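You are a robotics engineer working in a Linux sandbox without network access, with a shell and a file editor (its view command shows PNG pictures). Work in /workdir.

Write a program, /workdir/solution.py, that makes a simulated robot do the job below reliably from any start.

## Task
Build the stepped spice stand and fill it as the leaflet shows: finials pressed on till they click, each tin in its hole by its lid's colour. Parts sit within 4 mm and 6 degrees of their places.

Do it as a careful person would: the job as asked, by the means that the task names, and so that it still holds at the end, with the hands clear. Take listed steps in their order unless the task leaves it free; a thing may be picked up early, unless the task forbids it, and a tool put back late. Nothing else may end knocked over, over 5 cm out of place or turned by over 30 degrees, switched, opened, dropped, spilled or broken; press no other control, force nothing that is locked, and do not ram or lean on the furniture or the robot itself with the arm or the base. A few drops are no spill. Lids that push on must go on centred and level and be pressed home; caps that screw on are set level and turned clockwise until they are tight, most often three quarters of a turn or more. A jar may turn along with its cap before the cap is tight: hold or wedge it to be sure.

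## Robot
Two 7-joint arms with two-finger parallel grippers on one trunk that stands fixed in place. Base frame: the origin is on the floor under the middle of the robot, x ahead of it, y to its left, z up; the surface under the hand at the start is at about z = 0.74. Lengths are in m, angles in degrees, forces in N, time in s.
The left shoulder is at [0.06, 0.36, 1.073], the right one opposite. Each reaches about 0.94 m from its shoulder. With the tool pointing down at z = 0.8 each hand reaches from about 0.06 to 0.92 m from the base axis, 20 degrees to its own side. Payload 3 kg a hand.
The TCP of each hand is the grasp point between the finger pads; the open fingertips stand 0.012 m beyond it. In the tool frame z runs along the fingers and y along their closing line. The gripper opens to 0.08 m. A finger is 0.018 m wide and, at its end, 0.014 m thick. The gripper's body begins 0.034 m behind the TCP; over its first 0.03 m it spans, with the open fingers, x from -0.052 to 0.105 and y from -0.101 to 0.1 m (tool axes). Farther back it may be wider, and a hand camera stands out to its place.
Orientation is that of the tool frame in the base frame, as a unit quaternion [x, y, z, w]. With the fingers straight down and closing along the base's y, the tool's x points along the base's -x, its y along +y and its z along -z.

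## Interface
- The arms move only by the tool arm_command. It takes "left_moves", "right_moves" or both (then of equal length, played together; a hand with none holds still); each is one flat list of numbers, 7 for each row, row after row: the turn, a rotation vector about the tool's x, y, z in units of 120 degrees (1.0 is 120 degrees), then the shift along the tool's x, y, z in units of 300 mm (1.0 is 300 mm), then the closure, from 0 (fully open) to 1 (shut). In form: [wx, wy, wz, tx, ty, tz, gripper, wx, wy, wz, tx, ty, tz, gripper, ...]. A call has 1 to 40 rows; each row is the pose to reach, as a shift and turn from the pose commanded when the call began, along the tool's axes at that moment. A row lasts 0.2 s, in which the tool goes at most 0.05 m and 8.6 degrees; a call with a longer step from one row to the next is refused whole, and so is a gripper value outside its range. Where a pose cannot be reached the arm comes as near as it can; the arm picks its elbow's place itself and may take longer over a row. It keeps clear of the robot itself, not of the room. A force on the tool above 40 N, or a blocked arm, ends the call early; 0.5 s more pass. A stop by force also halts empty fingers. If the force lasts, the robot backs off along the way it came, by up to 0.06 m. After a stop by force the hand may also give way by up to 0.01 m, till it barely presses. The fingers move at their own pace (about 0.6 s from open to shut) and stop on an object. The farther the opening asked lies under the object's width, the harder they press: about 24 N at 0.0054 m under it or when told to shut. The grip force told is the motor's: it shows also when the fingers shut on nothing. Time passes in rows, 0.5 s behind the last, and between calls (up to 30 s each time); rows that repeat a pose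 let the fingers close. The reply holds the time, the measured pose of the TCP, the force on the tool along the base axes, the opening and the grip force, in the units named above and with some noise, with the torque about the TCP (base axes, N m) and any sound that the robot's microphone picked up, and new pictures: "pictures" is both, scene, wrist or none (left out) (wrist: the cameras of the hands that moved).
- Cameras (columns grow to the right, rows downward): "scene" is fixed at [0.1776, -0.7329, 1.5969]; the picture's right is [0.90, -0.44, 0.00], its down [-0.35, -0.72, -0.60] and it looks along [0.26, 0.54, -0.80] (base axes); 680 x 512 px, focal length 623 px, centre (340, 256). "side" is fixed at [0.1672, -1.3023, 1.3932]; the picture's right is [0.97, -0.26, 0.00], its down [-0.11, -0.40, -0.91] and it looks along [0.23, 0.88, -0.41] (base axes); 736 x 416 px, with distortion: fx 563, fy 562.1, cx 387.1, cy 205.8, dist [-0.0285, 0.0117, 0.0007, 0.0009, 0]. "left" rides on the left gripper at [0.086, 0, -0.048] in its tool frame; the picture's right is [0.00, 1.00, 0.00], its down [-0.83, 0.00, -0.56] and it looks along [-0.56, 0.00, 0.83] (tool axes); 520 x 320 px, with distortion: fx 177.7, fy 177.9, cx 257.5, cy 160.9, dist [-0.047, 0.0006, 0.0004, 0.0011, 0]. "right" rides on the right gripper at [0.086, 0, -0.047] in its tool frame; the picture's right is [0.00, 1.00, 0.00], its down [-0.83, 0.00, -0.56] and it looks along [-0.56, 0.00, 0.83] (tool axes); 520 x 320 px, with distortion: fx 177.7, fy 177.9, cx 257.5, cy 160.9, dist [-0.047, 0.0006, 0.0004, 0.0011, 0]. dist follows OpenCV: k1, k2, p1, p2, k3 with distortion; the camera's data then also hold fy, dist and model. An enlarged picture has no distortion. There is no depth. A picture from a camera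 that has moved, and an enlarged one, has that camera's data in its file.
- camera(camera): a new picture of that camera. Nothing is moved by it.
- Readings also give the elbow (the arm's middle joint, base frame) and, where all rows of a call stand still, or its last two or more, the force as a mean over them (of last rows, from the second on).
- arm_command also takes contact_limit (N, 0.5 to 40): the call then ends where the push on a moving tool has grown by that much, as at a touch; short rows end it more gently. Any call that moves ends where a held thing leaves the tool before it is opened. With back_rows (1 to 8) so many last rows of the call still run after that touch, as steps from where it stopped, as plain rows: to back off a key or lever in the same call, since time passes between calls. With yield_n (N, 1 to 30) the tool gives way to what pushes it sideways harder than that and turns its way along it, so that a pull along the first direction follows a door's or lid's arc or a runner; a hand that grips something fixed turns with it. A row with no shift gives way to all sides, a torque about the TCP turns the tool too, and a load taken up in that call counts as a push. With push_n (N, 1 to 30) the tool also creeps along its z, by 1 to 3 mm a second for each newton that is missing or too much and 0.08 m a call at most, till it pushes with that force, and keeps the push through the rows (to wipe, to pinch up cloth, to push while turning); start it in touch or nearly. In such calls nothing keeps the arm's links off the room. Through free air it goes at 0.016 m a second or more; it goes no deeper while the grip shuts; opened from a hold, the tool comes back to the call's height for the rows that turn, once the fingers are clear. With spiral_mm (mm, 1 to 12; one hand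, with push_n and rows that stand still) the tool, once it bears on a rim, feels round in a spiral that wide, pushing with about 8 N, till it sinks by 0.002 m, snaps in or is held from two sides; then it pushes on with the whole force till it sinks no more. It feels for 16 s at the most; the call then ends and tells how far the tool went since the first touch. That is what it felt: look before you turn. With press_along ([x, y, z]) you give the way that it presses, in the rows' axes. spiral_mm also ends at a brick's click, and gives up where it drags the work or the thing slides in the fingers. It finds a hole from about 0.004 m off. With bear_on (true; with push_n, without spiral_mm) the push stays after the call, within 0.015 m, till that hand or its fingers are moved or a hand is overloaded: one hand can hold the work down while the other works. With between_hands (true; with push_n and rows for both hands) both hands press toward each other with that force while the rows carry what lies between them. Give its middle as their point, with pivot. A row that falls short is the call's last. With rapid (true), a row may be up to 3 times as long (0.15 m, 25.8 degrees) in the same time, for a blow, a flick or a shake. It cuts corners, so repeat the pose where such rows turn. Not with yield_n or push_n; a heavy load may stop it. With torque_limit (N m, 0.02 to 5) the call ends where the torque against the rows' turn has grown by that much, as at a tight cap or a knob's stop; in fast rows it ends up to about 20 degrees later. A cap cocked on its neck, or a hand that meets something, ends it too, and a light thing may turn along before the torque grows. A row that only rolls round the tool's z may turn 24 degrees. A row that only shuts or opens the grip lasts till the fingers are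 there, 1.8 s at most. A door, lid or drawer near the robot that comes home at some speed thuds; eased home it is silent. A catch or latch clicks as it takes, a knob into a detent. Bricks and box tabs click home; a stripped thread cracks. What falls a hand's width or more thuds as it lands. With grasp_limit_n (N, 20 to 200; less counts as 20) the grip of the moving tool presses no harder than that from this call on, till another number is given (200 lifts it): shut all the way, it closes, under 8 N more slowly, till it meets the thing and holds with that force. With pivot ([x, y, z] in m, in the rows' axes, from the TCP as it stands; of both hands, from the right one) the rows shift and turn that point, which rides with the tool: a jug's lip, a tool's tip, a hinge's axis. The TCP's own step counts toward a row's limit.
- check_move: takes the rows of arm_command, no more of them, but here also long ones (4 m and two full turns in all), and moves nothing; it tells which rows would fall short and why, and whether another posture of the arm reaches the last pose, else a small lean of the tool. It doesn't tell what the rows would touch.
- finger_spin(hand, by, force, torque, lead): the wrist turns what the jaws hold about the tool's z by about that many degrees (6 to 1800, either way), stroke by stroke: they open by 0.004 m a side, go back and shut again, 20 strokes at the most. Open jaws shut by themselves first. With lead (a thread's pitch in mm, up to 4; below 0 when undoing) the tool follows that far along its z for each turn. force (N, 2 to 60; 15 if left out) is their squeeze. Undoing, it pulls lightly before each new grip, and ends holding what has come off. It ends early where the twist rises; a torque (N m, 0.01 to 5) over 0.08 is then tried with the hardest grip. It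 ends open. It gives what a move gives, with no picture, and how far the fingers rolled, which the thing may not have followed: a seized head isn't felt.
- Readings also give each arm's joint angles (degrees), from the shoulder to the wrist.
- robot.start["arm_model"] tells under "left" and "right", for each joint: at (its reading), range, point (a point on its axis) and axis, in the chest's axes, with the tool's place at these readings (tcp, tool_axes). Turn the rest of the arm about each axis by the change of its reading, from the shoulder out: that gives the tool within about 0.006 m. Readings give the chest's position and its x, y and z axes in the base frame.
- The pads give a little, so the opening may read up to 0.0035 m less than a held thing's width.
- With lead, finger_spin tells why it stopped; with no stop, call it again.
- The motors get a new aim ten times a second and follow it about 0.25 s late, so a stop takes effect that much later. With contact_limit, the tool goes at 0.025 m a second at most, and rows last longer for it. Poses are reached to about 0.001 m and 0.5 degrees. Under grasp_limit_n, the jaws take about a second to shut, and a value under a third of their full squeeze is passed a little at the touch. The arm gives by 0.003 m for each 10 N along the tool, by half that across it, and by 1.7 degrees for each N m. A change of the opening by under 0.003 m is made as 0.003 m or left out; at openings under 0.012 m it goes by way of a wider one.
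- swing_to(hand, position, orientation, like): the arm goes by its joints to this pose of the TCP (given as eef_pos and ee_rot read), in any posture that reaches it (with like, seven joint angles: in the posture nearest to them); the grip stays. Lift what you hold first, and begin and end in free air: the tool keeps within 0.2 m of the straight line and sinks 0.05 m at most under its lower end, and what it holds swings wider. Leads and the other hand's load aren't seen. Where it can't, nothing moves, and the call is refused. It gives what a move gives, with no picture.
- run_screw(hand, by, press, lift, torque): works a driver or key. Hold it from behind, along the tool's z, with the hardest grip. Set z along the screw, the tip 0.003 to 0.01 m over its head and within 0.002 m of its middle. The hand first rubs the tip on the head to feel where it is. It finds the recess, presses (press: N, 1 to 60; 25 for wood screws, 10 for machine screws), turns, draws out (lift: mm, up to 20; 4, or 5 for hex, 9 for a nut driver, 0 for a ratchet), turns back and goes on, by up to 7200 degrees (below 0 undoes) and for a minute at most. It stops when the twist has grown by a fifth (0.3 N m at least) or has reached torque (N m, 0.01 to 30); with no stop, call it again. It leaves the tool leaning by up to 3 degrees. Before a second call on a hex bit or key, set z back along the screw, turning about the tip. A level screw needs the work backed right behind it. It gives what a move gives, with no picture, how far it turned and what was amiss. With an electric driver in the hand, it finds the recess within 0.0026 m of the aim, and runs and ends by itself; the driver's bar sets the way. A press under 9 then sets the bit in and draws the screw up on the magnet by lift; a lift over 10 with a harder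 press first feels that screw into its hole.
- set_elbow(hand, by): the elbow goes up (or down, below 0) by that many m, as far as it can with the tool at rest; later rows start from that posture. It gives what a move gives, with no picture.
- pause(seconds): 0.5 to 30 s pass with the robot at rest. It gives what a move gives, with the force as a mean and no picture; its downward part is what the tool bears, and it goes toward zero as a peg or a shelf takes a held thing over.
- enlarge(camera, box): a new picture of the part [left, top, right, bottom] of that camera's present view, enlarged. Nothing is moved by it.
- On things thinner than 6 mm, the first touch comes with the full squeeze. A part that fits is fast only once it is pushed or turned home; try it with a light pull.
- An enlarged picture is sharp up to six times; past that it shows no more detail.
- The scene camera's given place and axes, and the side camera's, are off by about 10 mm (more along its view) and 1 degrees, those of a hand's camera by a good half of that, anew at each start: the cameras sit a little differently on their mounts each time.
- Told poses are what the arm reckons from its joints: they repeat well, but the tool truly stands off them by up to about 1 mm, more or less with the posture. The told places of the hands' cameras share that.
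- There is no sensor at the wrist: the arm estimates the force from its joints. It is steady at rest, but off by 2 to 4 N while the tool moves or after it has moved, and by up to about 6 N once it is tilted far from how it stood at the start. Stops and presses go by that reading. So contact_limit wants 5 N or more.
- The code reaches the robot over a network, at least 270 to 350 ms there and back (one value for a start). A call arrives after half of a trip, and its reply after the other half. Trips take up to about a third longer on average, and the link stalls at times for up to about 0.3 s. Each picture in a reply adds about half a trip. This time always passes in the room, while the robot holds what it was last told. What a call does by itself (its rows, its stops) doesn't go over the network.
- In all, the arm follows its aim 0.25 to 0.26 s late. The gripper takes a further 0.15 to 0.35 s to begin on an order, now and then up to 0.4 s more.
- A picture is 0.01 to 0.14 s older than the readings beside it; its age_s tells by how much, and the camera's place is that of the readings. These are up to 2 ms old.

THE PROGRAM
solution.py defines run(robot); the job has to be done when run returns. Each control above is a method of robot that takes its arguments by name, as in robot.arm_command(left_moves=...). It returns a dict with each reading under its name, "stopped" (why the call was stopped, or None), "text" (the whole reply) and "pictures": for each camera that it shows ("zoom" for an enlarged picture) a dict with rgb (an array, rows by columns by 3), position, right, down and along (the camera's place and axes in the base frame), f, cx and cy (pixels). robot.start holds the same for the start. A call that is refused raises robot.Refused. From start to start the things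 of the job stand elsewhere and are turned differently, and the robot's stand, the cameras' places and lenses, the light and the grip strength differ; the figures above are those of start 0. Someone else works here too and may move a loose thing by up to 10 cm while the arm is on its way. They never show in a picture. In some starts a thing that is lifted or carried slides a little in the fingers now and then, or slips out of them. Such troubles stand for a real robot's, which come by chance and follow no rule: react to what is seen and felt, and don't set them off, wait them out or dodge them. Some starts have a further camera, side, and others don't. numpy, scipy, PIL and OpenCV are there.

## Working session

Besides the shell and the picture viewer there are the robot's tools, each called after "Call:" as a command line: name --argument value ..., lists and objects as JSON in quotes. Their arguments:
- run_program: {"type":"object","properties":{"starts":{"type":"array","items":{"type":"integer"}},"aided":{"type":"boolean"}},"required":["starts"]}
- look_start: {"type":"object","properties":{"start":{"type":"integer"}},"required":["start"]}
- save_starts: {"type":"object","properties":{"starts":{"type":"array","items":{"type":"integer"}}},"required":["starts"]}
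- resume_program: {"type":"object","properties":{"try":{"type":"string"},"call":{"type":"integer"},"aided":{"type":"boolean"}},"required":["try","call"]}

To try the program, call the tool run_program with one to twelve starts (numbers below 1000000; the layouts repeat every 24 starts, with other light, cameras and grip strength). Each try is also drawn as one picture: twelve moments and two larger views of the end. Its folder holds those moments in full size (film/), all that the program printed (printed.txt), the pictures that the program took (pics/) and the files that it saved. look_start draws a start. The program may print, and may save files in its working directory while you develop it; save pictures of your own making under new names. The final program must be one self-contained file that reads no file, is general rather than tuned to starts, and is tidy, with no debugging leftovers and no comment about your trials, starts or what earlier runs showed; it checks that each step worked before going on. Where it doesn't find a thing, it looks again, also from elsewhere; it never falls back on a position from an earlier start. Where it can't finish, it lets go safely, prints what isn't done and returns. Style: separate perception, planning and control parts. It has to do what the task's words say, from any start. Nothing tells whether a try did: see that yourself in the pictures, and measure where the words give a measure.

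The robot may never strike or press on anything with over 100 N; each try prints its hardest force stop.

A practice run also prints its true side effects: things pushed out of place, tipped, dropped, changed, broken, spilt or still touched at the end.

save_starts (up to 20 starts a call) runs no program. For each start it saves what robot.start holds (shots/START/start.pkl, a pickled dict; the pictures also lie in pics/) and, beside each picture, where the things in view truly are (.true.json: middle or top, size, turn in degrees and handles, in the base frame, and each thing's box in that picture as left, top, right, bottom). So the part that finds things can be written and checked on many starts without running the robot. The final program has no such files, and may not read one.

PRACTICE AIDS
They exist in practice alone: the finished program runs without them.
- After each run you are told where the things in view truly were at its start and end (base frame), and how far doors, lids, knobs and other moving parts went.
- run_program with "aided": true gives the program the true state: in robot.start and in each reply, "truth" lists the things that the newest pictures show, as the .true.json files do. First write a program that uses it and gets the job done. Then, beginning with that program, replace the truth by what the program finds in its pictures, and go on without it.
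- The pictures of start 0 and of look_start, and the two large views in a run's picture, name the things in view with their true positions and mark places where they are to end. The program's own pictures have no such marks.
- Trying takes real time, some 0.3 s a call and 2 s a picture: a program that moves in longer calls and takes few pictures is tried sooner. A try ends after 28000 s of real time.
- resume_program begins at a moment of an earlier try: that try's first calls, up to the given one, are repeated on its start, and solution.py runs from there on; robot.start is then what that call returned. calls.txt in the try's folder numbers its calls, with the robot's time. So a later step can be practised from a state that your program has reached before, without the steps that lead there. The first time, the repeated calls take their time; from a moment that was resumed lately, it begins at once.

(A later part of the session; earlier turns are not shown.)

```bash
cd /workdir; cat dev/src/20_vision.py dev/src/30_search.py
```

```text
# ======================================================================================
# Perception: pictures, and fitting models to their edges
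# ======================================================================================

def camera_pose(picture):
    axes = np.column_stack([picture["right"], picture["down"], picture["along"]])
    return frame(picture["position"], Rotation.from_matrix(axes).as_matrix())


def chroma(rgb):
    """Colour without brightness: the logarithms of red and of blue over green."""
    logs = np.log(np.asarray(rgb, np.float32) + 6)
    return np.stack([logs[..., 0] - logs[..., 1], logs[..., 2] - logs[..., 1]], axis=-1)


@dataclass(eq=False)
class Eye:
    """A hand's camera: its told mount, and how its true mount differs from that."""
    mount: np.ndarray
    correction: np.ndarray = field(default_factory=frame)


class View:
    """An enlarged picture from a hand's camera."""

    def __init__(self, picture, eye, opening):
        self.rgb, self.eye = picture["rgb"], eye
        self.focal, self.centre = picture["f"], np.array([picture["cx"], picture["cy"]]) - 0.5
        self.tool = camera_pose(picture) @ inverse(eye.mount)
        self.gripper = gripper(self.tool, opening, whole=False)

    @property
    def pose(self):
        return self.tool @ self.eye.mount @ self.eye.correction

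    @cached_property
    def smooth(self):
        return cv2.GaussianBlur(self.rgb.astype(np.float32), (0, 0), 0.7)

    @cached_property
    def coarse(self):
        return cv2.GaussianBlur(self.smooth, (0, 0), self.focal / 400)

    @cached_property
    def slopes(self):
        return [cv2.Sobel(self.smooth, -1, dx, 1 - dx, ksize=3, scale=1 / 8) for dx in (1, 0)]

    @cached_property
    def grain(self):
        """The slope from which on a change of colour counts as an edge."""
        return max(2.0, 1.5 * float(np.median(np.hypot(*map(norm, self.slopes)))))

    def project(self, points):
        """Pixels and depths of points, and which of them fall into the picture."""
        local = transform(inverse(self.pose), points)
        depth = np.maximum(local[..., 2], 0.01)
        pixels = self.focal * local[..., :2] / depth[..., None] + self.centre
        within = (pixels > 3).all(axis=-1) & (pixels < np.array(self.rgb.shape[1::-1]) - 4).all(axis=-1)
        return pixels, depth, within & (local[..., 2] > 0.01)

    def sees(self, points, thing, others):
        """Which of a thing's points are in the picture and not hidden by it, by others or by the hand."""
        seen, eye = self.project(points)[2], place_of(self.pose)
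        blockers = [(thing, 0.3 * MM), (self.gripper, -1.5 * MM)] + [(other, 0.1 * MM) for other in others]
        sight = thing.middle - eye
        for rank, (blocker, shrink) in enumerate(blockers):
            offset = blocker.middle - eye
            miss = norm(offset - np.clip(offset @ sight / (sight @ sight), 0, 1) * sight)
            if seen.any() and miss < blocker.shape.radius + thing.shape.radius and (rank == 0 or blocker is not thing):
                seen[seen] = ~blocker.hides(points[seen], eye, shrink)
        return seen

    def mask(self, things):
        """The pixels that the hand and the things' boxes cover."""
        mask = np.zeros(self.rgb.shape[:2], np.uint8)
        for thing in [self.gripper, *things]:
            for box in thing.shape.boxes:
                corners = np.array(list(product(*(box.reshape(3, 2) + (-2 * MM, 2 * MM)))))
                pixels = self.project(transform(thing.pose, corners))[0]
                cv2.fillConvexPoly(mask, cv2.convexHull(pixels.round().astype(np.int32)), 255)
        return mask

    @staticmethod
    def sample(image, pixels):
        grid = np.atleast_3d(pixels) if pixels.ndim == 3 else pixels[None]
        values = cv2.remap(image, grid.astype(np.float32), None, cv2.INTER_LINEAR, borderMode=cv2.BORDER_REPLICATE)
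        return values if pixels.ndim == 3 else values[0]

    def edges_across(self, pixels, normals, reach):
        """Offsets and strengths (0 to 1) of the edges that cross each normal within `reach` pixels."""
        step = 0.5 if reach < 8 else 1.0
        offsets = step * np.arange(-int(reach / step) - 2, int(reach / step) + 3)
        ways = np.c_[-normals[:, 1], normals[:, 0]]
        line = pixels[:, None] + offsets[:, None] * normals[:, None]
        gx, gy = (sum(self.sample(slope, line + k * ways[:, None]) for k in (-1.5, 0, 1.5)) / 3 for slope in self.slopes)
        across = norm(gx * normals[:, 0, None, None] + gy * normals[:, 1, None, None])
        along = norm(gx * ways[:, 0, None, None] + gy * ways[:, 1, None, None])
        before, here, after = across[:, :-2], across[:, 1:-1], across[:, 2:]
        peak = (here > before) & (here >= after)
        place = offsets[1:-1] + step * np.clip(0.5 * (before - after) / np.minimum(before - 2 * here + after, -1e-6), -1, 1)
        sharp = np.maximum(here - 1.5 * along[:, 1:-1], 0)
        strongest = cv2.dilate(here, np.ones((1, int(6 / step) + 1), np.uint8)) + 1e-6
        return place, peak * sharp ** 2 / (sharp ** 2 + self.grain ** 2) * np.minimum(2 * here / strongest, 1) ** 2


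class Trace:
    """A thing's visible contour in one view, with the picture's edges near it."""

    def __init__(self, thing, view, others, blur):
        points, ways = thing.shape.contour(transform(inverse(thing.pose), place_of(view.pose)))
        points, ways = transform(thing.pose, points), ways @ thing.pose[:3, :3].T
        pixels, depth, _ = view.project(points)
        strides = (view.project(points + 0.1 * MM * ways)[0] - pixels) * thing.shape.step / (0.1 * MM)
        seen = view.sees(points, thing, others)
        self.view, self.points, self.count = view, points[seen], int(seen.sum())
        if self.count:
            self.normals = unit(strides[seen]) @ [[0, 1], [-1, 0]]
            self.weight = np.minimum(norm(strides[seen]) / 3, 1)
            self.blur = np.clip(blur * view.focal / depth[seen], 0.6, 30)
            self.offsets, self.strengths = view.edges_across(pixels[seen], self.normals, 2.5 * self.blur.max())

    def rates(self):
        """How far each point moves along its normal, in pixels, for a metre along the base's axes."""
        pose = self.view.pose
        local = transform(inverse(pose), self.points)
        rates = np.c_[self.normals, -(self.normals * local[:, :2]).sum(axis=1) / local[:, 2]]
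        return (rates * self.view.focal / local[:, 2:]) @ pose[:3, :3].T

    def jacobian(self, axes):
        """Pixel motion for a shift along and a turn (radians) about the given axes."""
        rates = self.rates()
        return np.c_[rates @ axes[:3, :3], np.cross(self.points - place_of(axes), rates) @ axes[:3, :3]]

    def pull(self, moved):
        """Where the nearby edges draw each point, and how firmly, once the points have moved so far."""
        share = self.strengths * np.exp(-0.5 * ((self.offsets - moved[:, None]) / self.blur[:, None]) ** 2)
        total = share.sum(axis=1) + 1e-9
        return (share * self.offsets).sum(axis=1) / total, self.weight * total / (total + 0.15) / (2 * self.blur) ** 2

    def matches(self):
        return (self.strengths * (np.abs(self.offsets) < np.maximum(self.blur, 1.2)[:, None])).max(axis=1)


@dataclass
class Group:
    """Things that move as one in a fit, within `spread` (3 shifts in mm, 3 turns) along `axes`."""
    things: list
    spread: tuple
    axes: np.ndarray = None


def stiffness(spread):
    return 1 / np.r_[np.array(spread[:3]) * MM, np.radians(spread[3:])] ** 2


def small_motion(twist):
    return frame(twist[:3]) @ turn(*np.degrees(twist[3:]))


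def fit(groups, views, others, blur, eye=None):
    """Move the groups, and with `eye` that camera's mount, till their contours lie on the pictures' edges.

    `blur` is about how far off they may be; it is narrowed step by step.
    """
    members = [thing for group in groups for thing in group.things]
    scene = members + [other for other in others if other not in members]
    axes = [frame(group.things[0].middle) if group.axes is None else group.axes for group in groups]
    springs = np.concatenate([stiffness(group.spread) for group in groups] + [stiffness((6, 6, 12, 1, 1, 1))])
    total = np.zeros(len(springs))
    for width in np.r_[np.geomspace(blur, 0.25 * MM, 2 + int(np.log(blur / (0.25 * MM)) / 0.55)), 0.2 * MM]:
        traces, rows = [], []
        for k, group in enumerate(groups):
            for thing, view in product(group.things, views):
                trace = Trace(thing, view, scene, width)
                if trace.count:
                    row = np.zeros((trace.count, len(springs)))
                    row[:, 6 * k:6 * k + 6] = trace.jacobian(axes[k])
                    if view.eye is eye:
                        row[:, -6:] = -trace.jacobian(view.pose)
                    traces.append(trace)
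                    rows.append(row)
        step = np.zeros(len(springs))
        for _ in range(5):
            matrix, vector = np.diag(springs), -springs * total
            for trace, row in zip(traces, rows):
                target, firmness = trace.pull(row @ step)
                matrix = matrix + row.T @ (row * firmness[:, None])
                vector = vector + row.T @ (target * firmness)
            step = np.linalg.solve(matrix, vector)
        total += step
        for k, group in enumerate(groups):
            motion = small_motion(step[6 * k:6 * k + 6])
            for thing in group.things:
                thing.pose = axes[k] @ motion @ inverse(axes[k]) @ thing.pose
            axes[k] = frame(place_of(axes[k] @ motion), axes[k][:3, :3])
        if eye:
            eye.correction = eye.correction @ small_motion(step[-6:])


def edge_support(things, views, others, slack=0.6 * MM):
    """The share of the things' visible contour that lies on edges, and how many points that is."""
    traces = [trace for thing, view in product(things, views) if (trace := Trace(thing, view, others, slack)).count]
    count = sum(trace.weight.sum() for trace in traces)
    return sum(trace.weight @ trace.matches() for trace in traces) / max(count, 1e-9), count


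# ======================================================================================
# Perception: finding things, their colours and the ground
# ======================================================================================

# Colours as (red over green, blue over green, brightness), all logarithms; skins also have a spread.
SKINS = {
    "wood": ((0.27, -0.41, 4.6), (0.2, 0.22, 1.8)),
    "dark wood": ((0.27, -0.19, 4.1), (0.21, 0.2, 0.8)),
    "label": ((0.08, -0.16, 4.9), (0.15, 0.17, 1.2)),
    "mat": ((-0.27, -0.06, 4.3), (0.17, 0.17, 1.2)),
}
LIDS = {
    "green": (-0.44, -0.60, 4.2), "brown": (0.22, -0.19, 4.5), "red": (0.73, -0.09, 4.6), "teal": (-0.75, -0.08, 4.4),
    "blue": (-0.13, 0.37, 4.6), "orange": (0.56, -0.56, 4.6), "yellow": (0.18, -1.15, 4.8), "black": (0.01, -0.04, 4.15),
    "white": (0.03, -0.07, 5.15), "purple": (0.35, 0.37, 4.5),
}
CELL, LAYER, WAYS = 2.5 * MM, 6 * MM, 12
LIKELY, SURE = 0.5, 0.68

# The ways in which a thing may rest, the usual one first, each with the span of headings that differ.
RESTS = {
    PLINTH: [(frame(), 180)],
    SIDE: [(frame(), 360), (turn(x=90), 360), (turn(x=-90), 360)],
    RISER: [(frame(), 180), (turn(y=14), 360)],
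    RAIL: [(frame(), 180)],
    FINIAL: [(frame(), 0), (turn(x=88), 360)],
    TIN: [(frame(), 0), (turn(x=90), 360)],
    LEAFLET: [(turn(y=-60), 90)],
}


def tint(rgb):
    rgb = np.asarray(rgb, np.float32)
    return np.concatenate([chroma(rgb), np.log(rgb.mean(axis=-1, keepdims=True) + 6)], axis=-1)


def likeness(tints, skin):
    middle, spread = SKINS[skin]
    return 1 / (1 + norm((tints - np.float32(middle)) / np.float32(spread)) ** 6)


def tints_on(points, thing, views, others):
    seen = [(view, points[view.sees(points, thing, others)]) for view in views]
    return np.vstack([np.empty((0, 3))] + [tint(view.sample(view.smooth, view.project(p)[0])) for view, p in seen if len(p)])


def lid_tint(tin, views, others):
    points = TIN.surface[TIN.surface[:, 2] > 67 * MM]
    tints = tints_on(transform(tin.pose, points), tin, views, others)
    return np.median(tints, axis=0) if len(tints) > 5 else None


def colour_misses(tints, colours):
    """How far each tint (rows) is from each of the lids' colours (columns)."""
    return norm((np.reshape(tints, (-1, 1, 3)) - np.reshape([LIDS[colour] for colour in colours], (-1, 3))) * (1, 1, 0.4))


def name_colours(tints, colours):
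    """A different colour for each tint, the likeliest all in all, and how far each is from its colour."""
    misses = colour_misses(tints, colours)
    rows, columns = linear_sum_assignment(misses ** 2)
    return [colours[k] for k in columns], misses[rows, columns]


def credit(thing, views, others):
    """From 0 to 1, how well the pictures bear a thing out by its edges and by its skin or its lid."""
    support, count = edge_support([thing], views, others)
    tints = tints_on(transform(thing.pose, thing.shape.skin_points), thing, views, others)
    skin = min(1.0, 2 * (likeness(tints, thing.shape.skin).sum() + 2) / (len(tints) + 2))
    if thing.colour and (lid := lid_tint(thing, views, others)) is not None:
        skin = 1.0 if colour_misses(lid, [thing.colour]).item() < 0.5 else skin / 2
    return support * skin * min(1.0, count / 12)


def overlap(a, b):
    """How deep two things lie in one another."""
    if norm(a.middle - b.middle) > a.shape.radius + b.shape.radius:
        return 0.0
    return max(0.0, -a.distance(np.vstack([b.surface, b.middle])).min(), -b.distance(np.vstack([a.surface, a.middle])).min())


def top_of(thing):
    """The height of a level part's flat top."""
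    return thing.pose[2, 3] + thing.shape.boxes[0][5]


@cache
def stencil(shape, rest):
    """A resting thing seen from above: its pose, points on its edges with their bearings, points on its skin."""
    thing = Thing(shape, RESTS[shape][rest][0] @ frame(-shape.creases[0].mean(axis=0)))
    thing.pose = shift(z=-thing.surface[:, 2].min()) @ thing.pose
    eye = np.array([0.001, 0.002, 10.0])
    points, ways = shape.contour(transform(inverse(thing.pose), eye))
    points, ways = transform(thing.pose, points), ways @ thing.pose[:3, :3].T
    gaps = points[None] - points[:, None]
    covered = ((norm(gaps[..., :2]) < 0.7 * shape.step + 0.8 * MM) & (gaps[..., 2] > 4 * MM)).any(axis=1)
    keep = ~covered & ~thing.hides(points, eye, 0.4 * MM) & (abs(ways[:, 2]) < 0.8)
    points, bearings = points[keep], np.degrees(np.arctan2(ways[keep, 1], ways[keep, 0]))
    skin = transform(thing.pose, shape.skin_points)
    skin = skin[~thing.hides(skin + MM * UP, eye, 0.1 * MM) & (thing.distance(skin + MM * UP) > 0.3 * MM)]
    few = np.random.default_rng(0).permutation(len(points))[:64]
    return thing.pose, points[few], bearings[few], skin[:20]


class TopView:
    """Several views laid over each other on level planes, where whatever lies in a plane comes out sharp."""

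    def __init__(self, views, middle, half, ignored=()):
        self.views, self.masks, self.layers = views, [view.mask(ignored) for view in views], {}
        self.middle, self.half, self.close = np.array(middle), np.array(half), max(half) < 0.3
        spans = [np.arange(m - h, m + h, CELL) for m, h in zip(middle, half)]
        self.grid = np.stack(np.meshgrid(*spans, indexing="ij"), axis=-1)

    def covers(self, point, margin):
        return (abs(point[:2] - self.middle) < self.half - margin).all()

    def pictures(self, z):
        """Each view's colours on the plane at height z, and where it sees that plane."""
        for view, mask in zip(self.views, self.masks):
            pixels, _, within = view.project(np.dstack([self.grid, np.full(self.grid.shape[:2], z)]))
            seen = cv2.erode((within & (view.sample(mask, pixels) == 0)).astype(np.uint8), np.ones((3, 3)))
            yield view.sample(view.coarse, pixels), seen.astype(np.float32)

    def layer(self, z):
        """Maps of the plane nearest to z: one for each bearing of an edge, one for each skin."""
        level = round(z / LAYER)
        if level not in self.layers:
            sums, weight = 0.0, 0.3
            for rgb, seen in self.pictures(level * LAYER):
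                gx, gy = (cv2.Sobel(np.log(rgb + 10), -1, dy, 1 - dy, ksize=3, scale=1 / 8) for dy in (0, 1))
                xx, yy, xy = (gx * gx).sum(axis=2), (gy * gy).sum(axis=2), (gx * gy).sum(axis=2)
                ridge = (xx + yy) / (cv2.dilate(xx + yy, np.ones((5, 5))) + 1e-6)
                maps = [np.sqrt(ridge) * part / (xx + yy + 0.012) for part in (yy - xx, -2 * xy)]
                sums = sums + seen * np.array(maps + [likeness(tint(rgb), skin) for skin in SKINS])
                weight = weight + seen
            cos, sin, *skins = sums / weight
            doubled = np.linspace(0, 2 * np.pi, WAYS, endpoint=False).tolist()
            self.layers[level] = [cos * np.cos(t).item() + sin * np.sin(t).item() for t in doubled], dict(zip(SKINS, skins))
        return self.layers[level]

    def gather(self, maps, offsets):
        """The mean of the maps, each read at its offset from every cell."""
        total, size = np.zeros(self.grid.shape[:2], np.float32), self.grid.shape[:2]
        for source, cells in zip(maps, np.round(offsets[:, :2] / CELL).astype(int)):
            into = tuple(slice(max(0, -c), max(0, n - max(0, c))) for c, n in zip(cells, size))
            total[into] += source[tuple(slice(max(0, c), max(0, n + min(0, c))) for c, n in zip(cells, size))]
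        return total / len(offsets)

    def guesses(self, shape, rest, ground, most):
        """The likeliest poses, with their scores, of a thing that rests so at the height `ground`."""
        pose, points, bearings, skin = stencil(shape, rest)
        span = RESTS[shape][rest][1]
        headings = spaced(-span / 2, span / 2, min(np.degrees(1.6 * CELL / norm(points[:, :2]).max()), 15))
        best, which = np.zeros(self.grid.shape[:2], np.float32), np.zeros(self.grid.shape[:2])
        for heading in headings:
            ways = np.round((bearings + heading) * WAYS / 180).astype(int) % WAYS
            score = self.gather([self.layer(ground + p[2])[0][k] for p, k in zip(points, ways)], transform(turn(z=heading), points))
            if len(skin):
                maps = [self.layer(ground + p[2])[1][shape.skin] for p in skin]
                score *= 0.2 + 0.8 * self.gather(maps, transform(turn(z=heading), skin))
            which[score > best] = heading
            best = np.maximum(best, score)
        peaks = np.argwhere((best == cv2.dilate(best, np.ones((7, 7)))) & (best > 0.08))
        peaks = sorted(map(tuple, peaks), key=lambda cell: -best[cell])[:most]
        return [(best[cell], shift(*self.grid[cell], ground) @ turn(z=which[cell]) @ pose) for cell in peaks]


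def find_mat(views, middle, half):
    """The mat, as the rectangle round all that has its colour."""
    top = TopView(views, middle, half)
    green = (top.layer(MAT_Z)[1]["mat"] > 0.45).astype(np.uint8)
    count, labels, sizes, _ = cv2.connectedComponentsWithStats(cv2.morphologyEx(green, cv2.MORPH_OPEN, np.ones((2, 2))))
    if count < 2:
        return None
    areas = sizes[1:, cv2.CC_STAT_AREA]
    points = top.grid[np.isin(labels, 1 + np.flatnonzero(areas > 0.04 * areas.max()))]
    (x, y), (a, b), heading = cv2.minAreaRect((points / MM).astype(np.float32))
    shape = Shape("mat", "mat", 180, boxes=[(-a / 2, a / 2, -b / 2, b / 2, (TABLE_Z - MAT_Z) / MM, 0)])
    return Thing(shape, shift(x * MM, y * MM, MAT_Z) @ turn(z=heading))


def read_leaflet(leaflet, views):
    """The lids' colours in the leaflet's picture, back row first, each row from the left; None if unclear."""
    ring = np.array([(np.cos(t), np.sin(t), 0) for t in range(8)]) * 10
    tints = []
    for x, y in product((ROW_X, -ROW_X), HOLE_YS):
        seen = tints_on(transform(leaflet.pose, (ring + (x, y, 0)) * DRAWN * MM), leaflet, views, [])
        if not len(seen):
            return None
        tints.append(np.median(seen, axis=0))
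    colours, misses = name_colours(tints, list(LIDS))
    return colours if misses.max() < 0.6 else None


class Scene:
    """What is known of the things on the table. `stand` holds the plinth and what is seated on it."""

    KIT = {PLINTH: 1, LEAFLET: 1, RAIL: 2, SIDE: 2, RISER: 1, TIN: 10, FINIAL: 4}
    PARTS = (RAIL, SIDE, RISER, TIN, FINIAL)

    def __init__(self):
        self.things, self.stand, self.mat = [], [], None

    def others(self, *things):
        return [other for other in self.things if other not in things]

    def loose(self, *shapes):
        return [thing for thing in self.others(*self.stand) if thing.shape in shapes]

    def missing(self, shape):
        return self.KIT[shape] - sum(thing.shape is shape for thing in self.things)

    def inside_mat(self, points):
        """How far within the mat's edge points lie, seen from above."""
        local = transform(inverse(self.mat.pose), np.atleast_2d(points))
        return (self.mat.shape.high[:2] - abs(local[:, :2])).min(axis=1)

    def faces(self):
        return [thing for thing in self.stand if thing.shape in (PLINTH, RISER, RAIL)]

    def grounds(self, top):
        """The heights of the mat, the table and, in a close view, the stand's level faces."""
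        return [MAT_Z, TABLE_Z] + [top_of(face) for face in self.faces() if top.close and top.covers(face.middle, -0.15)]

    def may_rest(self, thing, ground):
        if ground > MAT_Z + MM:
            foot = np.array([(*thing.middle[:2], ground)])
            return any(abs(top_of(face) - ground) < MM and face.distance(foot)[0] < 12 * MM for face in self.faces())
        if self.mat is None:
            return ground == MAT_Z
        inside = self.inside_mat(thing.middle)[0]
        return inside > -12 * MM if ground == MAT_Z else inside < 8 * MM

    def looseness(self, thing):
        """How freely a resting thing may move in a fit: it is level unless it lies across the mat's edge."""
        inside = self.inside_mat(thing.corners) if self.mat else np.ones(1)
        level = inside.min() > 0 or inside.max() < 0 or (thing.shape.period == 0 and lean_of(thing.pose) < 20)
        return (6, 6, 0.7, 0.3, 0.3, 5) if level else (6, 6, 5, 8, 8, 5)

    def settle(self, thing, views, blur):
        """Fit a resting thing to the views, and tell how well they bear it out."""
        fit([Group([thing], self.looseness(thing))], views, self.things, blur)
        return credit(thing, views, self.things)

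    def weigh(self, thing, views, blur):
        """The better of a guess and, where its ends differ, the same turned end for end."""
        twins = [thing]
        if thing.shape in (SIDE, PLINTH) or thing.shape.period == 0 and lean_of(thing.pose) > 45:
            twins.append(Thing(thing.shape, frame(thing.middle) @ turn(z=180) @ frame(-thing.middle) @ thing.pose))
        return max(((self.settle(twin, views, blur), twin) for twin in twins), key=lambda pair: pair[0])

    def find(self, shape, top, blur=3 * MM):
        """Add those things of a shape that are missing and that the top view shows."""
        wanted, tried = self.missing(shape), []

        def sure():
            return [thing for worth, thing in tried if worth > SURE]

        for rest in range(len(RESTS[shape])):
            if len(sure()) >= wanted:
                break
            guesses = [(score, Thing(shape, pose), ground) for ground in self.grounds(top)
                       for score, pose in top.guesses(shape, rest, ground, 40)]
            most = len(tried) + wanted - len(sure()) + 4
            for _, thing, ground in sorted(guesses, key=lambda guess: -guess[0]):
                if len(tried) < most and self.may_rest(thing, ground):
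                    if all(overlap(thing, other) < 5 * MM for other in self.things + sure()):
                        tried.append(self.weigh(thing, top.views, blur))
        for worth, thing in sorted(tried, key=lambda pair: -pair[0]):
            if worth > LIKELY and self.missing(shape) and all(overlap(thing, other) < 3 * MM for other in self.things):
                self.things.append(thing)

    def review(self, top):
        """Fit the stand and the loose things in a top view anew, and forget those that have gone."""
        if top.covers(self.stand[0].middle, -0.05):
            self.refind_stand(top)
        for thing in self.loose(*self.PARTS):
            if top.covers(thing.middle, 0.03) and self.settle(thing, top.views, 2 * MM) < LIKELY:
                self.things.remove(thing)

    def refind_stand(self, top):
        """Fit the stand where it was or, if it isn't there, wherever the top view shows a plinth."""
        def tried_at(pose):
            parts = [Thing(thing.shape, pose @ inverse(self.stand[0].pose) @ thing.pose) for thing in self.stand]
            fit([Group(parts, (6, 6, 0.3, 0.05, 0.05, 3))], top.views, self.others(*self.stand), 3 * MM)
            return edge_support(parts, top.views, parts + self.others(*self.stand))[0], parts

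        trials = [tried_at(self.stand[0].pose)]
        if trials[0][0] < SURE:
            trials += [tried_at(pose @ turn(z=flip)) for _, pose in top.guesses(PLINTH, 0, MAT_Z, 3) for flip in (0, 180)]
        support, parts = max(trials, key=lambda trial: trial[0])
        if support > LIKELY:
            for thing, part in zip(self.stand, parts):
                thing.pose = part.pose

    def confirm_colour(self, tin, views):
        """Whether a close view bears out a tin's colour; if not, it swaps colours with the tin that had its own."""
        lid, tins = lid_tint(tin, views, self.things), self.loose(TIN)
        if lid is None:
            return True
        misses = colour_misses(lid, [other.colour for other in tins])[0]
        best = tins[np.argmin(misses - [0.1 * (other is tin) for other in tins])]
        tin.colour, best.colour = best.colour, tin.colour
        return best is tin

    def name_tins(self, views):
        """Give the tins that have no colour yet one of those that are left; forget those that fit none."""
        tints = {tin: lid_tint(tin, views, self.things) for tin in self.loose(TIN) if not tin.colour}
        seen = [tin for tin in tints if tints[tin] is not None]
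        left = [colour for colour in LIDS if all(thing.colour != colour for thing in self.things)]
        for tin, colour, miss in zip(seen, *name_colours([tints[tin] for tin in seen], left)):
            tin.colour = colour if miss < 0.45 else ""
        self.things = [thing for thing in self.things if thing.colour or thing.shape is not TIN]
```

```bash
cd /workdir; cat dev/trace.py; cat dev/tr; cat dev/show.py; cat dev/crop.py; cat dev/sub.py; cat dev/resume.py; cat dev/build.sh; ls runs
```

```text
# ---- development trace (not part of the final file) ----
import pickle, time, traceback, os
np.set_printoptions(precision=2,suppress=True,linewidth=200)
_log=open('trace.txt','w');_T=[0.0];_N=[0,0];_J=[None]
def say(*a): print(f'{_T[0]:6.1f} c{_N[0]}',*a,file=_log,flush=True)
def tw(T): return np.r_[place_of(T)*1e3,turn_vector(T)]
class Spy:
    def __init__(s,r): s.r=r;s.start=r.start;s.Refused=r.Refused
    def __getattr__(s,n):
        def f(**k):
            d=getattr(s.r,n)(**k);_N[0]+=1;_T[0]=d.get('t',_T[0])
            if n!='enlarge':
                a=k.get('hand') or('left' if 'left_moves' in k else 'right');m=k.get(a+'_moves',[0]*7)
                extra=[l for l in d['text'].splitlines() if not l.startswith(("t:","left_","right_","chest")) and "joints allow" not in l]
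                say('  ',n[:3],a[0],len(m)//7,(np.array(m[-4:-1])*300).round(1),{x:y for x,y in k.items() if 'moves' not in x} or '','->',np.array(d.get(a+'_eef_pos',[0]))*1e3,'F',d.get(a+'_wrist_force'),'w',d.get(a+'_gripper_width'),d.get(a+'_grip_force'),*[l.replace('the force on the tool changed by as much as was asked','LIM').split('; the commanded')[0] for l in extra])
            return d
        return f
SH={s.name:s for s in(PLINTH,SIDE,RISER,RAIL,FINIAL,TIN,LEAFLET)}
_V=[]
def snap(tag,views=None):
    """save the newest view with the present beliefs"""
    j=_J[0];os.makedirs('dbg',exist_ok=True)
    for v in views or _V[-1:]:
        _N[1]+=1
        pickle.dump(dict(jpg=cv2.imencode('.png',v.rgb)[1],f=v.focal,c=v.centre,tool=v.tool,mount=v.eye.mount,cor=v.eye.correction,opening=v.opening,things=[(t.shape.name,t.pose,t.colour,t in j.scene.stand) for t in j.scene.things],eyes={n:(h.eye.mount,h.eye.correction) for n,h in j.hands.items()},out=j.out,mat=j.scene.mat and (j.scene.mat.shape.boxes,j.scene.mat.pose)),open(f'dbg/{_N[1]:03d}_{tag}.pkl','wb'))
def hook(cls,name,after=None,before=None):
    f=getattr(cls,name)
    def g(s,*a,**k):
        b=before(s,*a) if before else None
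        try: r=f(s,*a,**k)
        except Trouble as e:
            if not hasattr(e,'told'): e.told=1;say('TROUBLE',name,e);snap('trouble')
            raise
        if after: after(s,r,b,*a)
        return r
    setattr(cls,name,g)
def _look(s,v,b,*a): v.opening=s.opening;_V.append(v);del _V[:-30]
hook(Hand,'look',_look)
def _survey(s,r,b):
    say('SURVEY',{sh.name:s.scene.missing(sh) for sh in s.scene.KIT if s.scene.missing(sh)},*[tw(h.eye.correction) for h in s.hands.values()],'cpu',round(time.process_time()));snap('survey',_V)
hook(Job,'survey',_survey)
def _off(s,seat,t):
    g=seat.goal(s.plinth);return tw(inverse(g)@nearest_alike(t.pose,t.shape,g))
def _last(t): return _V[-2:] if t.shape.high[1]>.1 else _V[-1:]
def _sight(s,r,b,hand,seat,*a):
    t=hand.load.thing;g=seat.goal(s.plinth)
    say('sight',seat.name,'slid',tw(hand.load.pose@inverse(b[0])),'stand',tw(inverse(b[1])@s.plinth.pose)[[0,1,2,5]],'goal',tw(inverse(b[2])@g)[[0,1,2,5]],'off',_off(s,seat,t),'cr',round(credit(t,_last(t),s.scene.things),2),round(edge_support(s.scene.stand,_last(t),s.scene.things)[0],2),f'#{_N[1]+1}');snap('sight',_last(t))
hook(Job,'sight',_sight,lambda s,h,seat,*a:(h.load.pose,s.plinth.pose,seat.goal(s.plinth)))
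def _take(s,r,b,plan,*a):
    t=plan.thing;say('TOOK',t.name,'moved',tw(inverse(b)@t.pose),'cr',round(credit(t,_last(t),s.scene.things),2),lid_tint(t,_V[-1:],s.scene.things) if t.shape is TIN else '',f'#{_N[1]+1}');snap('take',_last(t))
hook(Job,'take',_take,lambda s,p,*a:(say('TAKE',p.thing.name,p.arm.name,round(p.cost,1),place_of(p.grip.pose)*1e3,'at',p.thing.middle*1e3,'lean',round(lean_of(p.thing.pose)),*[round(heading_of(x@FINGERS_DOWN)) for x in(p.take,p.leave)]),p.thing.pose)[1])
def _seated(s,r,b,hand,seat,t):
    say('SEATED',seat.name,r,_off(s,seat,t),round(credit(t,_last(t),s.scene.things),2),f'#{_N[1]+1}','cpu',round(time.process_time()));snap('seated',_last(t))
hook(Job,'seated',_seated)
_S=[None]
hook(Job,'insert',lambda s,r,b,hand,seat,*a:say('INSERTED',seat.name,_off(s,seat,hand.load.thing)),lambda s,h,seat,*a:_S.__setitem__(0,seat))
hook(Hand,'feel_in',lambda h,r,b,*a:say('FELT',_S[0].name,b,'->',_off(_J[0],_S[0],h.load.thing)),lambda h,*a:_off(_J[0],_S[0],h.load.thing))
def _insp(s,r,b,spot):
    say('INSPECT',np.array(spot[:2]),'gone',[t.name for t in b if t not in s.scene.things],'new',[(t.name,(t.middle*1e3).round().tolist(),round(lean_of(t.pose))) for t in s.scene.things if t not in b],'missing',{sh.name:s.scene.missing(sh) for sh in s.scene.KIT if s.scene.missing(sh)},f'#{_N[1]+1}');snap('inspect',_V[-3:])
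hook(Job,'inspect',_insp,lambda s,*a:list(s.scene.things))
hook(Job,'press',lambda s,r,b,h,*a:say('PRESSED',h.clicked));hook(Job,'bring');hook(Job,'set_down',lambda s,*a:say('SETDOWN'))
def run(robot):
    j=_J[0]=Job(Spy(robot))
    try: j.run()
    except Exception as e: say(traceback.format_exc());print('EXC',repr(e))
    say('END',sum(s.thing is not None for s in j.seats));print('seated',sum(s.thing is not None for s in j.seats),'t',_T[0],'cpu',round(time.process_time()))
#!/bin/sh
# tr START [from-regex] [n]: trace lines (all lines from regex on, else only the summary lines)
case $1 in *_*) d=/workdir/runs/$1;; *) d=$(ls -d /workdir/runs/*_start$1 | tail -1);; esac
if [ -n "$2" ]; then awk "/$2/{p=1} p" $d/trace.txt | head -${3:-30}; else grep -v '    arm ' $d/trace.txt; fi | sed -E 's/  +/ /g; s/\[ /[/g; s/ \]/]/g' | cut -c1-${W:-230}
"""show.py run ids... : overlay of saved beliefs"""
from off import *
SH={s.name:s for s in(PLINTH,SIDE,RISER,RAIL,FINIAL,TIN,LEAFLET)}
def rundir(r): return sorted(glob.glob(f'/workdir/runs/{r}' if '_' in str(r) else f'/workdir/runs/*_start{r}'))[-1]
def dbg(r,i):
    d=pickle.load(open(glob.glob(f'{rundir(r)}/dbg/{int(i):03d}_*')[0],'rb'))
    v=View.__new__(View);v.rgb=cv2.imdecode(d['jpg'],1);v.focal,v.centre,v.tool=d['f'],d['c'],d['tool'];v.eye=Eye(d['mount'],d['cor']);v.gripper=gripper(v.tool,d['opening'],False)
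    S=Scene();S.things=[Thing(SH[n],p,c) for n,p,c,_ in d['things']];S.stand=[t for t,q in zip(S.things,d['things']) if q[3]]
    if d['mat']: S.mat=Thing(Shape('mat','mat',180,boxes=d['mat'][0]/MM),d['mat'][1])
    return v,S
if __name__=='__main__':
    ims=[];r=sys.argv[1];args=sys.argv[2:]
    for a in args:
        if ':' in a: r,a=a.split(':')
        v,S=dbg(r,a.rstrip('r'));im=draw(v,[] if a.endswith('r') else S.things,1.5 if len(args)<5 else 1);cv2.putText(im,f'{r}:{a}',(4,14),0,.5,(255,255,0));ims.append(im)
    mont(ims,2 if len(args)<5 else 3,'/tmp/a.png')
"""crop.py START:id:shape:half ... : crops round the thing of that shape that is nearest to the tool"""
from show import *
ims=[]
for a in sys.argv[1:]:
    r,i,n,h=a.split(':');v,S=dbg(r,i.rstrip('r'));t=min([t for t in S.things if n in t.name],key=lambda t:norm(t.middle-place_of(v.tool)))
    k=260/int(h);im=draw(v,[] if i.endswith('r') else S.things,k);u=((v.project(t.middle)[0]+.5)*k).astype(int)
    im=cv2.copyMakeBorder(im,260,260,260,260,0)[u[1]:u[1]+520,u[0]+65:u[0]+455];im=(255*(im/255)**.7).astype(np.uint8);cv2.putText(im,a,(4,14),0,.5,(255,255,0));ims.append(im)
mont(ims,4,'/tmp/a.png')
def sub(f,a,b,n=1):
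    f=f if '/' in f or f.endswith('.py') else __import__('glob').glob(f'/workdir/dev/src/{f}*')[0]
    s=open(f).read();assert a in s,(f,a);open(f,'w').write(s.replace(a,b,n))
def cut(f,a,b,new):
    """replace from a up to (not including) b"""
    f=f if '/' in f or f.endswith('.py') else __import__('glob').glob(f'/workdir/dev/src/{f}*')[0]
    s=open(f).read();i=s.index(a);j=s.index(b,i) if b else len(s);open(f,'w').write(s[:i]+new+s[j:])


def restore(robot,run,i,extra=()):
    """a Job in the state of dbg picture i of a run"""
    import glob
    d=pickle.load(open(glob.glob(f'/workdir/runs/{run}/dbg/{i:03d}_*')[0],'rb'));st=int(run.split('start')[1].split('_')[0])
    s0=pickle.load(open(f'/workdir/shots/{st}/start.pkl','rb'));sp=Spy(robot);sp.start=s0;j=_J[0]=Job(sp)
    now=sp.pause(seconds=.5)
    for n,h in j.hands.items():
        h.read(now);h.aim=Aim(h.pose);h.closure=1-h.opening/.08
        if 'eyes' in d: h.eye.mount,h.eye.correction=d['eyes'][n]
        elif np.allclose(h.eye.mount,d['mount'],atol=1e-6): h.eye.correction=d['cor']
    j.out={n for n,h in j.hands.items() if abs(h.pose[1,3])<.5 or h.pose[2,3]<1.05}
    S=j.scene;S.things=[Thing(SH[n],p,c) for n,p,c,_ in d['things']];S.stand=[t for t in S.things if t.shape is PLINTH]
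    S.mat=Thing(Shape('mat','mat',180,boxes=d['mat'][0]/MM),d['mat'][1]);j.seats=stand_seats(list(LIDS))
    for seat in j.seats:
        for t in S.loose(seat.shape):
            if norm(place_of(t.pose)-place_of(j.plinth.pose@seat.pose))<.004: seat.thing=t;S.stand.append(t)
    return j
#!/bin/sh
# build.sh [extra files]: dev build with trace; build.sh final: clean build
cd /workdir/dev
if [ "$1" = final ]; then cat src/*.py > ../solution.py; else cat src/*.py trace.py "$@" > ../solution.py; fi
python3 -m py_compile ../solution.py && wc -l ../solution.py
003_start1
004_start1
005_start14
006_start14
007_start0
007_start10
007_start11
007_start14
007_start15
007_start17
007_start19
007_start2
007_start23
007_start4
007_start5
007_start9
008_start5
009_start0
010_start5
011_start0
011_start1
011_start4
011_start5
012_start4
013_start4
014_start4
015_start1
015_start2
015_start3
015_start5
015_start6
015_start7
015_start8
015_start9
```

```bash
cd /workdir; for s in 1 2 3 5 6 7 8 9; do echo "== $s"; W=170 dev/tr $s | grep -E "TROUBLE|INSPECT|PRESSED|END|SETDOWN|SURVEY" ; done
```

```text
== 1
 63.6 c38 SURVEY {} [-2.02 -8.16 3.89 -0.68 0.09 -0.29] [-0.61 -2.49 6.68 0.11 0.27 -0.3] cpu 29
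 256.6 c131 PRESSED True
 308.7 c160 PRESSED True
 337.6 c177 PRESSED True
 404.6 c211 TROUBLE sight the red tin isn't in the fingers as it was
 414.3 c215 SETDOWN
 422.5 c221 INSPECT [0.48 -0.05] gone [] new [] missing {} #81
 434.7 c227 TROUBLE sight the red tin isn't in the fingers as it was
 444.6 c231 SETDOWN
 452.9 c237 INSPECT [0.48 -0.05] gone [] new [] missing {} #86
 466.3 c243 TROUBLE sight the red tin isn't in the fingers as it was
 476.7 c247 SETDOWN
 485.1 c253 INSPECT [0.49 -0.05] gone [] new [] missing {} #91
 533.8 c274 TROUBLE sight the teal tin isn't in the fingers as it was
 543.8 c278 SETDOWN
 556.4 c285 INSPECT [0.48 -0.1] gone [] new [] missing {} #100
 675.4 c339 TROUBLE insert the black tin slipped out of the fingers
 682.5 c345 INSPECT [0.41 0.15] gone [] new [] missing {'tin': 1} #121
 693.4 c351 INSPECT [0.42 0.23] gone [] new [] missing {'tin': 1} #124
 705.5 c357 INSPECT [0.42 -0.03] gone [] new [] missing {'tin': 1} #127
 716.6 c363 INSPECT [0.67 0.23] gone [] new [] missing {'tin': 1} #130
 726.5 c369 INSPECT [0.42 0.45] gone [] new [] missing {'tin': 1} #133
 738.0 c375 INSPECT [0.67 -0.03] gone [] new [] missing {'tin': 1} #136
 748.1 c381 INSPECT [0.67 0.45] gone [] new [] missing {'tin': 1} #139
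 759.0 c388 INSPECT [0.42 -0.29] gone [] new [] missing {'tin': 1} #142
 771.2 c394 INSPECT [0.67 -0.29] gone [] new [] missing {'tin': 1} #145
 783.2 c400 INSPECT [0.42 -0.55] gone [] new [] missing {'tin': 1} #148
 791.9 c406 INSPECT [0.67 -0.55] gone [] new [] missing {'tin': 1} #151
 791.9 c406 TROUBLE bring the black tin isn't in sight
 801.6 c412 INSPECT [0.45 -0.05] gone [] new [] missing {'tin': 1} #155
 812.4 c418 INSPECT [0.42 -0.03] gone [] new [] missing {'tin': 1} #158
 823.2 c424 INSPECT [0.67 -0.03] gone [] new [] missing {'tin': 1} #161
 834.6 c430 INSPECT [0.42 -0.29] gone [] new [] missing {'tin': 1} #164
 849.0 c437 INSPECT [0.42 0.23] gone [] new [] missing {'tin': 1} #167
 861.5 c444 INSPECT [0.67 -0.29] gone [] new [] missing {'tin': 1} #170
 876.0 c451 INSPECT [0.67 0.23] gone [] new [] missing {'tin': 1} #173
 889.0 c458 INSPECT [0.42 -0.55] gone [] new [] missing {'tin': 1} #176
 900.4 c465 INSPECT [0.42 0.45] gone [] new [] missing {'tin': 1} #179
 912.4 c472 INSPECT [0.67 -0.55] gone [] new [] missing {'tin': 1} #182
 923.9 c479 INSPECT [0.67 0.45] gone [] new [] missing {'tin': 1} #185
 923.9 c479 TROUBLE bring the black tin isn't in sight
 936.3 c485 INSPECT [0.45 -0.05] gone [] new [] missing {'tin': 1} #189
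 947.4 c491 INSPECT [0.42 -0.03] gone [] new [] missing {'tin': 1} #192
 957.8 c497 INSPECT [0.67 -0.03] gone [] new [] missing {'tin': 1} #195
 973.3 c504 INSPECT [0.42 -0.29] gone [] new [] missing {'tin': 1} #198
 987.9 c511 INSPECT [0.42 0.23] gone [] new [] missing {'tin': 1} #201
1001.7 c518 INSPECT [0.67 -0.29] gone [] new [] missing {'tin': 1} #204
1016.4 c525 INSPECT [0.67 0.23] gone [] new [] missing {'tin': 1} #207
1028.7 c532 INSPECT [0.42 -0.55] gone [] new [] missing {'tin': 1} #210
1039.2 c539 INSPECT [0.42 0.45] gone [] new [] missing {'tin': 1} #213
1050.2 c546 INSPECT [0.67 -0.55] gone [] new [] missing {'tin': 1} #216
1063.2 c553 INSPECT [0.67 0.45] gone [] new [] missing {'tin': 1} #219
1063.2 c553 TROUBLE bring the black tin isn't in sight
1074.2 c559 INSPECT [0.45 -0.05] gone [] new [] missing {'tin': 1} #223
1085.0 c565 INSPECT [0.42 -0.03] gone [] new [] missing {'tin': 1} #226
1095.2 c571 INSPECT [0.67 -0.03] gone [] new [] missing {'tin': 1} #229
1110.4 c578 INSPECT [0.42 -0.29] gone [] new [] missing {'tin': 1} #232
1124.6 c585 INSPECT [0.42 0.23] gone [] new [] missing {'tin': 1} #235
1136.8 c592 INSPECT [0.67 -0.29] gone [] new [] missing {'tin': 1} #238
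1151.2 c599 INSPECT [0.67 0.23] gone [] new [] missing {'tin': 1} #241
1163.2 c606 INSPECT [0.42 -0.55] gone [] new [] missing {'tin': 1} #244
1173.6 c613 INSPECT [0.42 0.45] gone [] new [] missing {'tin': 1} #247
1185.7 c620 INSPECT [0.67 -0.55] gone [] new [] missing {'tin': 1} #250
1197.3 c627 INSPECT [0.67 0.45] gone [] new [] missing {'tin': 1} #253
1197.3 c627 TROUBLE bring the black tin isn't in sight
1208.3 c633 INSPECT [0.45 -0.05] gone [] new [] missing {'tin': 1} #257
1220.6 c639 INSPECT [0.42 -0.03] gone [] new [] missing {'tin': 1} #260
1231.2 c645 INSPECT [0.67 -0.03] gone [] new [] missing {'tin': 1} #263
1245.4 c652 INSPECT [0.42 -0.29] gone [] new [] missing {'tin': 1} #266
1259.8 c659 INSPECT [0.42 0.23] gone [] new [] missing {'tin': 1} #269
1272.8 c666 INSPECT [0.67 -0.29] gone [] new [] missing {'tin': 1} #272
1288.7 c673 INSPECT [0.67 0.23] gone [] new [] missing {'tin': 1} #275
1301.5 c680 INSPECT [0.42 -0.55] gone [] new [] missing {'tin': 1} #278
1312.2 c687 INSPECT [0.42 0.45] gone [] new [] missing {'tin': 1} #281
1324.7 c694 INSPECT [0.67 -0.55] gone [] new [] missing {'tin': 1} #284
1336.8 c701 INSPECT [0.67 0.45] gone [] new [] missing {'tin': 1} #287
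1336.8 c701 TROUBLE bring the black tin isn't in sight
1341.1 c702 END 16
== 2
 64.8 c38 SURVEY {} [0.91 4.72 -8.71 -0.11 -0.16 0.02] [-4.96 -2.67 -6.07 0.36 -0.04 -0.15] cpu 26
 251.4 c130 PRESSED True
 283.8 c147 PRESSED True
 314.0 c164 PRESSED True
 343.2 c181 PRESSED True
 399.8 c205 SETDOWN
 481.7 c245 TROUBLE take the left hand didn't get through: out of reach
 490.1 c251 INSPECT [0.27 0.21] gone [] new [] missing {} #90
 494.5 c252 TROUBLE take the left hand didn't get through: out of reach
 502.3 c258 INSPECT [0.26 0.22] gone [] new [] missing {} #94
 505.8 c259 TROUBLE take the left hand didn't get through: out of reach
 513.3 c265 INSPECT [0.26 0.23] gone [] new [] missing {} #98
 516.7 c266 TROUBLE take the left hand didn't get through: out of reach
 524.1 c272 INSPECT [0.26 0.25] gone [] new [] missing {} #102
 600.5 c304 TROUBLE sight the yellow tin isn't in the fingers as it was
 611.5 c308 SETDOWN
 623.2 c315 INSPECT [0.33 -0.04] gone [] new [] missing {} #115
 644.3 c324 TROUBLE sight the yellow tin isn't in the fingers as it was
 655.0 c328 SETDOWN
 666.5 c335 INSPECT [0.33 -0.04] gone [] new [] missing {} #121
 780.4 c386 END 19
== 3
 63.3 c38 SURVEY {} [2.01 0.5 3.24 -0.04 -0.07 -0.43] [-4.06 -1.72 -0.95 0.29 -0.46 -0.19] cpu 26
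 277.3 c143 PRESSED True
 309.5 c161 PRESSED True
 396.7 c206 TROUBLE set_down the red tin slipped out of the fingers
 405.2 c212 INSPECT [0.49 0.34] gone [] new [('red tin', [492.0, 343.0, 758.0], 90)] missing {} #80
 431.0 c221 SETDOWN
 467.2 c239 TROUBLE insert the teal tin slipped out of the fingers
 475.2 c245 INSPECT [0.56 0.08] gone [] new [('teal tin', [586.0, 114.0, 792.0], 0)] missing {} #90
 491.7 c253 TROUBLE sight the teal tin isn't in the fingers as it was
 501.5 c257 SETDOWN
 509.4 c263 INSPECT [0.44 -0.09] gone [] new [] missing {} #96
 524.3 c271 TROUBLE sight the teal tin isn't in the fingers as it was
 534.6 c275 SETDOWN
 542.5 c281 INSPECT [0.44 -0.09] gone [] new [] missing {} #102
 716.1 c361 TROUBLE insert the purple tin slipped out of the fingers
 724.0 c367 INSPECT [0.4 0.17] gone [] new [('purple tin', [404.0, 165.0, 793.0], 0)] missing {} #131
 762.8 c383 END 19
== 5
 64.5 c38 SURVEY {} [-6.24 0.7 2.3 0.06 0.48 -0.04] [-6.49 8.79 -3.83 0.56 -0.08 -0.01] cpu 27
 254.1 c130 PRESSED True
 285.4 c147 PRESSED True
 386.0 c196 SETDOWN
 438.0 c218 SETDOWN
 477.3 c237 TROUBLE sight the teal tin isn't in the fingers as it was
 487.3 c241 SETDOWN
 501.1 c249 INSPECT [0.49 -0.14] gone [] new [] missing {} #86
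 695.3 c336 END 19
== 6
 66.3 c38 SURVEY {} [-9.04 -2.75 3.6 0.2 0.29 0.2] [7.16 -4.03 -0.95 -0.08 0.07 0.13] cpu 28
 256.0 c131 PRESSED True
 320.1 c164 PRESSED True
 527.7 c262 SETDOWN
 640.0 c313 END 19
== 7
 63.4 c38 SURVEY {} [-1.25 -1.15 5.82 -0.53 -0.47 -0.3] [2.03 -2.51 -4.42 0.63 -0.11 0.5] cpu 27
 225.3 c118 TROUBLE take the finial isn't where it was
 233.0 c124 INSPECT [0.59 -0.33] gone [] new [('finial', [603.0, -383.0, 764.0], 0)] missing {} #53
 316.0 c168 PRESSED True
 460.2 c239 SETDOWN
 615.2 c314 END 19
== 8
 63.5 c38 SURVEY {'tin': 1} [-4.62 0.14 -6.94 -0.11 0.27 -0.09] [2.78 2.6 2.65 -0.05 -0.26 0.25] cpu 27
 94.8 c44 INSPECT [0.48 0.21] gone [] new [('black tin', [367.0, 121.0, 791.0], 0)] missing {} #20
 109.6 c50 TROUBLE insert the stepped side slipped out of the fingers
 116.1 c56 INSPECT [0.42 -0.34] gone [] new [('stepped side', [427.0, -343.0, 800.0], 0)] missing {} #25
 150.8 c73 TROUBLE insert the stepped side slipped out of the fingers
 157.5 c79 INSPECT [0.43 -0.23] gone [] new [('stepped side', [426.0, -276.0, 799.0], 0)] missing {} #34
 447.8 c237 TROUBLE insert the teal tin slipped out of the fingers
 460.2 c244 INSPECT [0.64 0.13] gone [] new [('teal tin', [640.0, 130.0, 791.0], 0)] missing {} #95
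 474.8 c250 TROUBLE sight the teal tin isn't in the fingers as it was
 484.9 c254 SETDOWN
 498.1 c262 INSPECT [0.46 -0.14] gone [] new [] missing {} #100
 560.5 c291 TROUBLE insert the orange tin slipped out of the fingers
 573.0 c298 INSPECT [0.5 0.13] gone [] new [('orange tin', [503.0, 126.0, 792.0], 0)] missing {} #113
 689.4 c354 TROUBLE insert the purple tin slipped out of the fingers
 697.3 c360 INSPECT [0.44 0.12] gone [] new [('purple tin', [494.0, 119.0, 770.0], 90)] missing {} #134
 722.5 c368 SETDOWN
 757.9 c383 END 19
== 9
 63.5 c38 SURVEY {} [5.26 0.52 -2.83 -0.19 0.37 0.05] [-1.08 -0.33 -3.3 0.16 0.05 -0.15] cpu 27
 141.5 c67 TROUBLE take the fingers met something on their way to the riser block
 149.0 c73 INSPECT [0.43 -0.45] gone [] new [] missing {} #29
 155.4 c77 TROUBLE take the fingers met something on their way to the riser block
 163.2 c83 INSPECT [0.43 -0.45] gone [] new [] missing {} #33
 169.5 c87 TROUBLE take the fingers met something on their way to the riser block
 177.3 c93 INSPECT [0.43 -0.45] gone [] new [] missing {} #37
 183.9 c97 TROUBLE take the fingers met something on their way to the riser block
 191.4 c103 INSPECT [0.43 -0.45] gone [] new [] missing {} #41
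 197.8 c107 TROUBLE take the fingers met something on their way to the riser block
 206.8 c113 INSPECT [0.43 -0.45] gone [] new [] missing {} #45
 347.9 c194 PRESSED True
 380.3 c212 PRESSED True
 494.1 c272 TROUBLE sight the teal tin isn't in the fingers as it was
 503.9 c276 SETDOWN
 511.7 c282 INSPECT [0.47 -0.1] gone [] new [] missing {} #105
 531.8 c291 TROUBLE sight the teal tin isn't in the fingers as it was
 541.2 c295 SETDOWN
 549.0 c301 INSPECT [0.46 -0.1] gone [] new [] missing {} #111
 569.4 c310 TROUBLE sight the teal tin isn't in the fingers as it was
 580.5 c314 SETDOWN
 591.4 c321 INSPECT [0.47 -0.1] gone [] new [] missing {} #117
 781.5 c408 END 19
```

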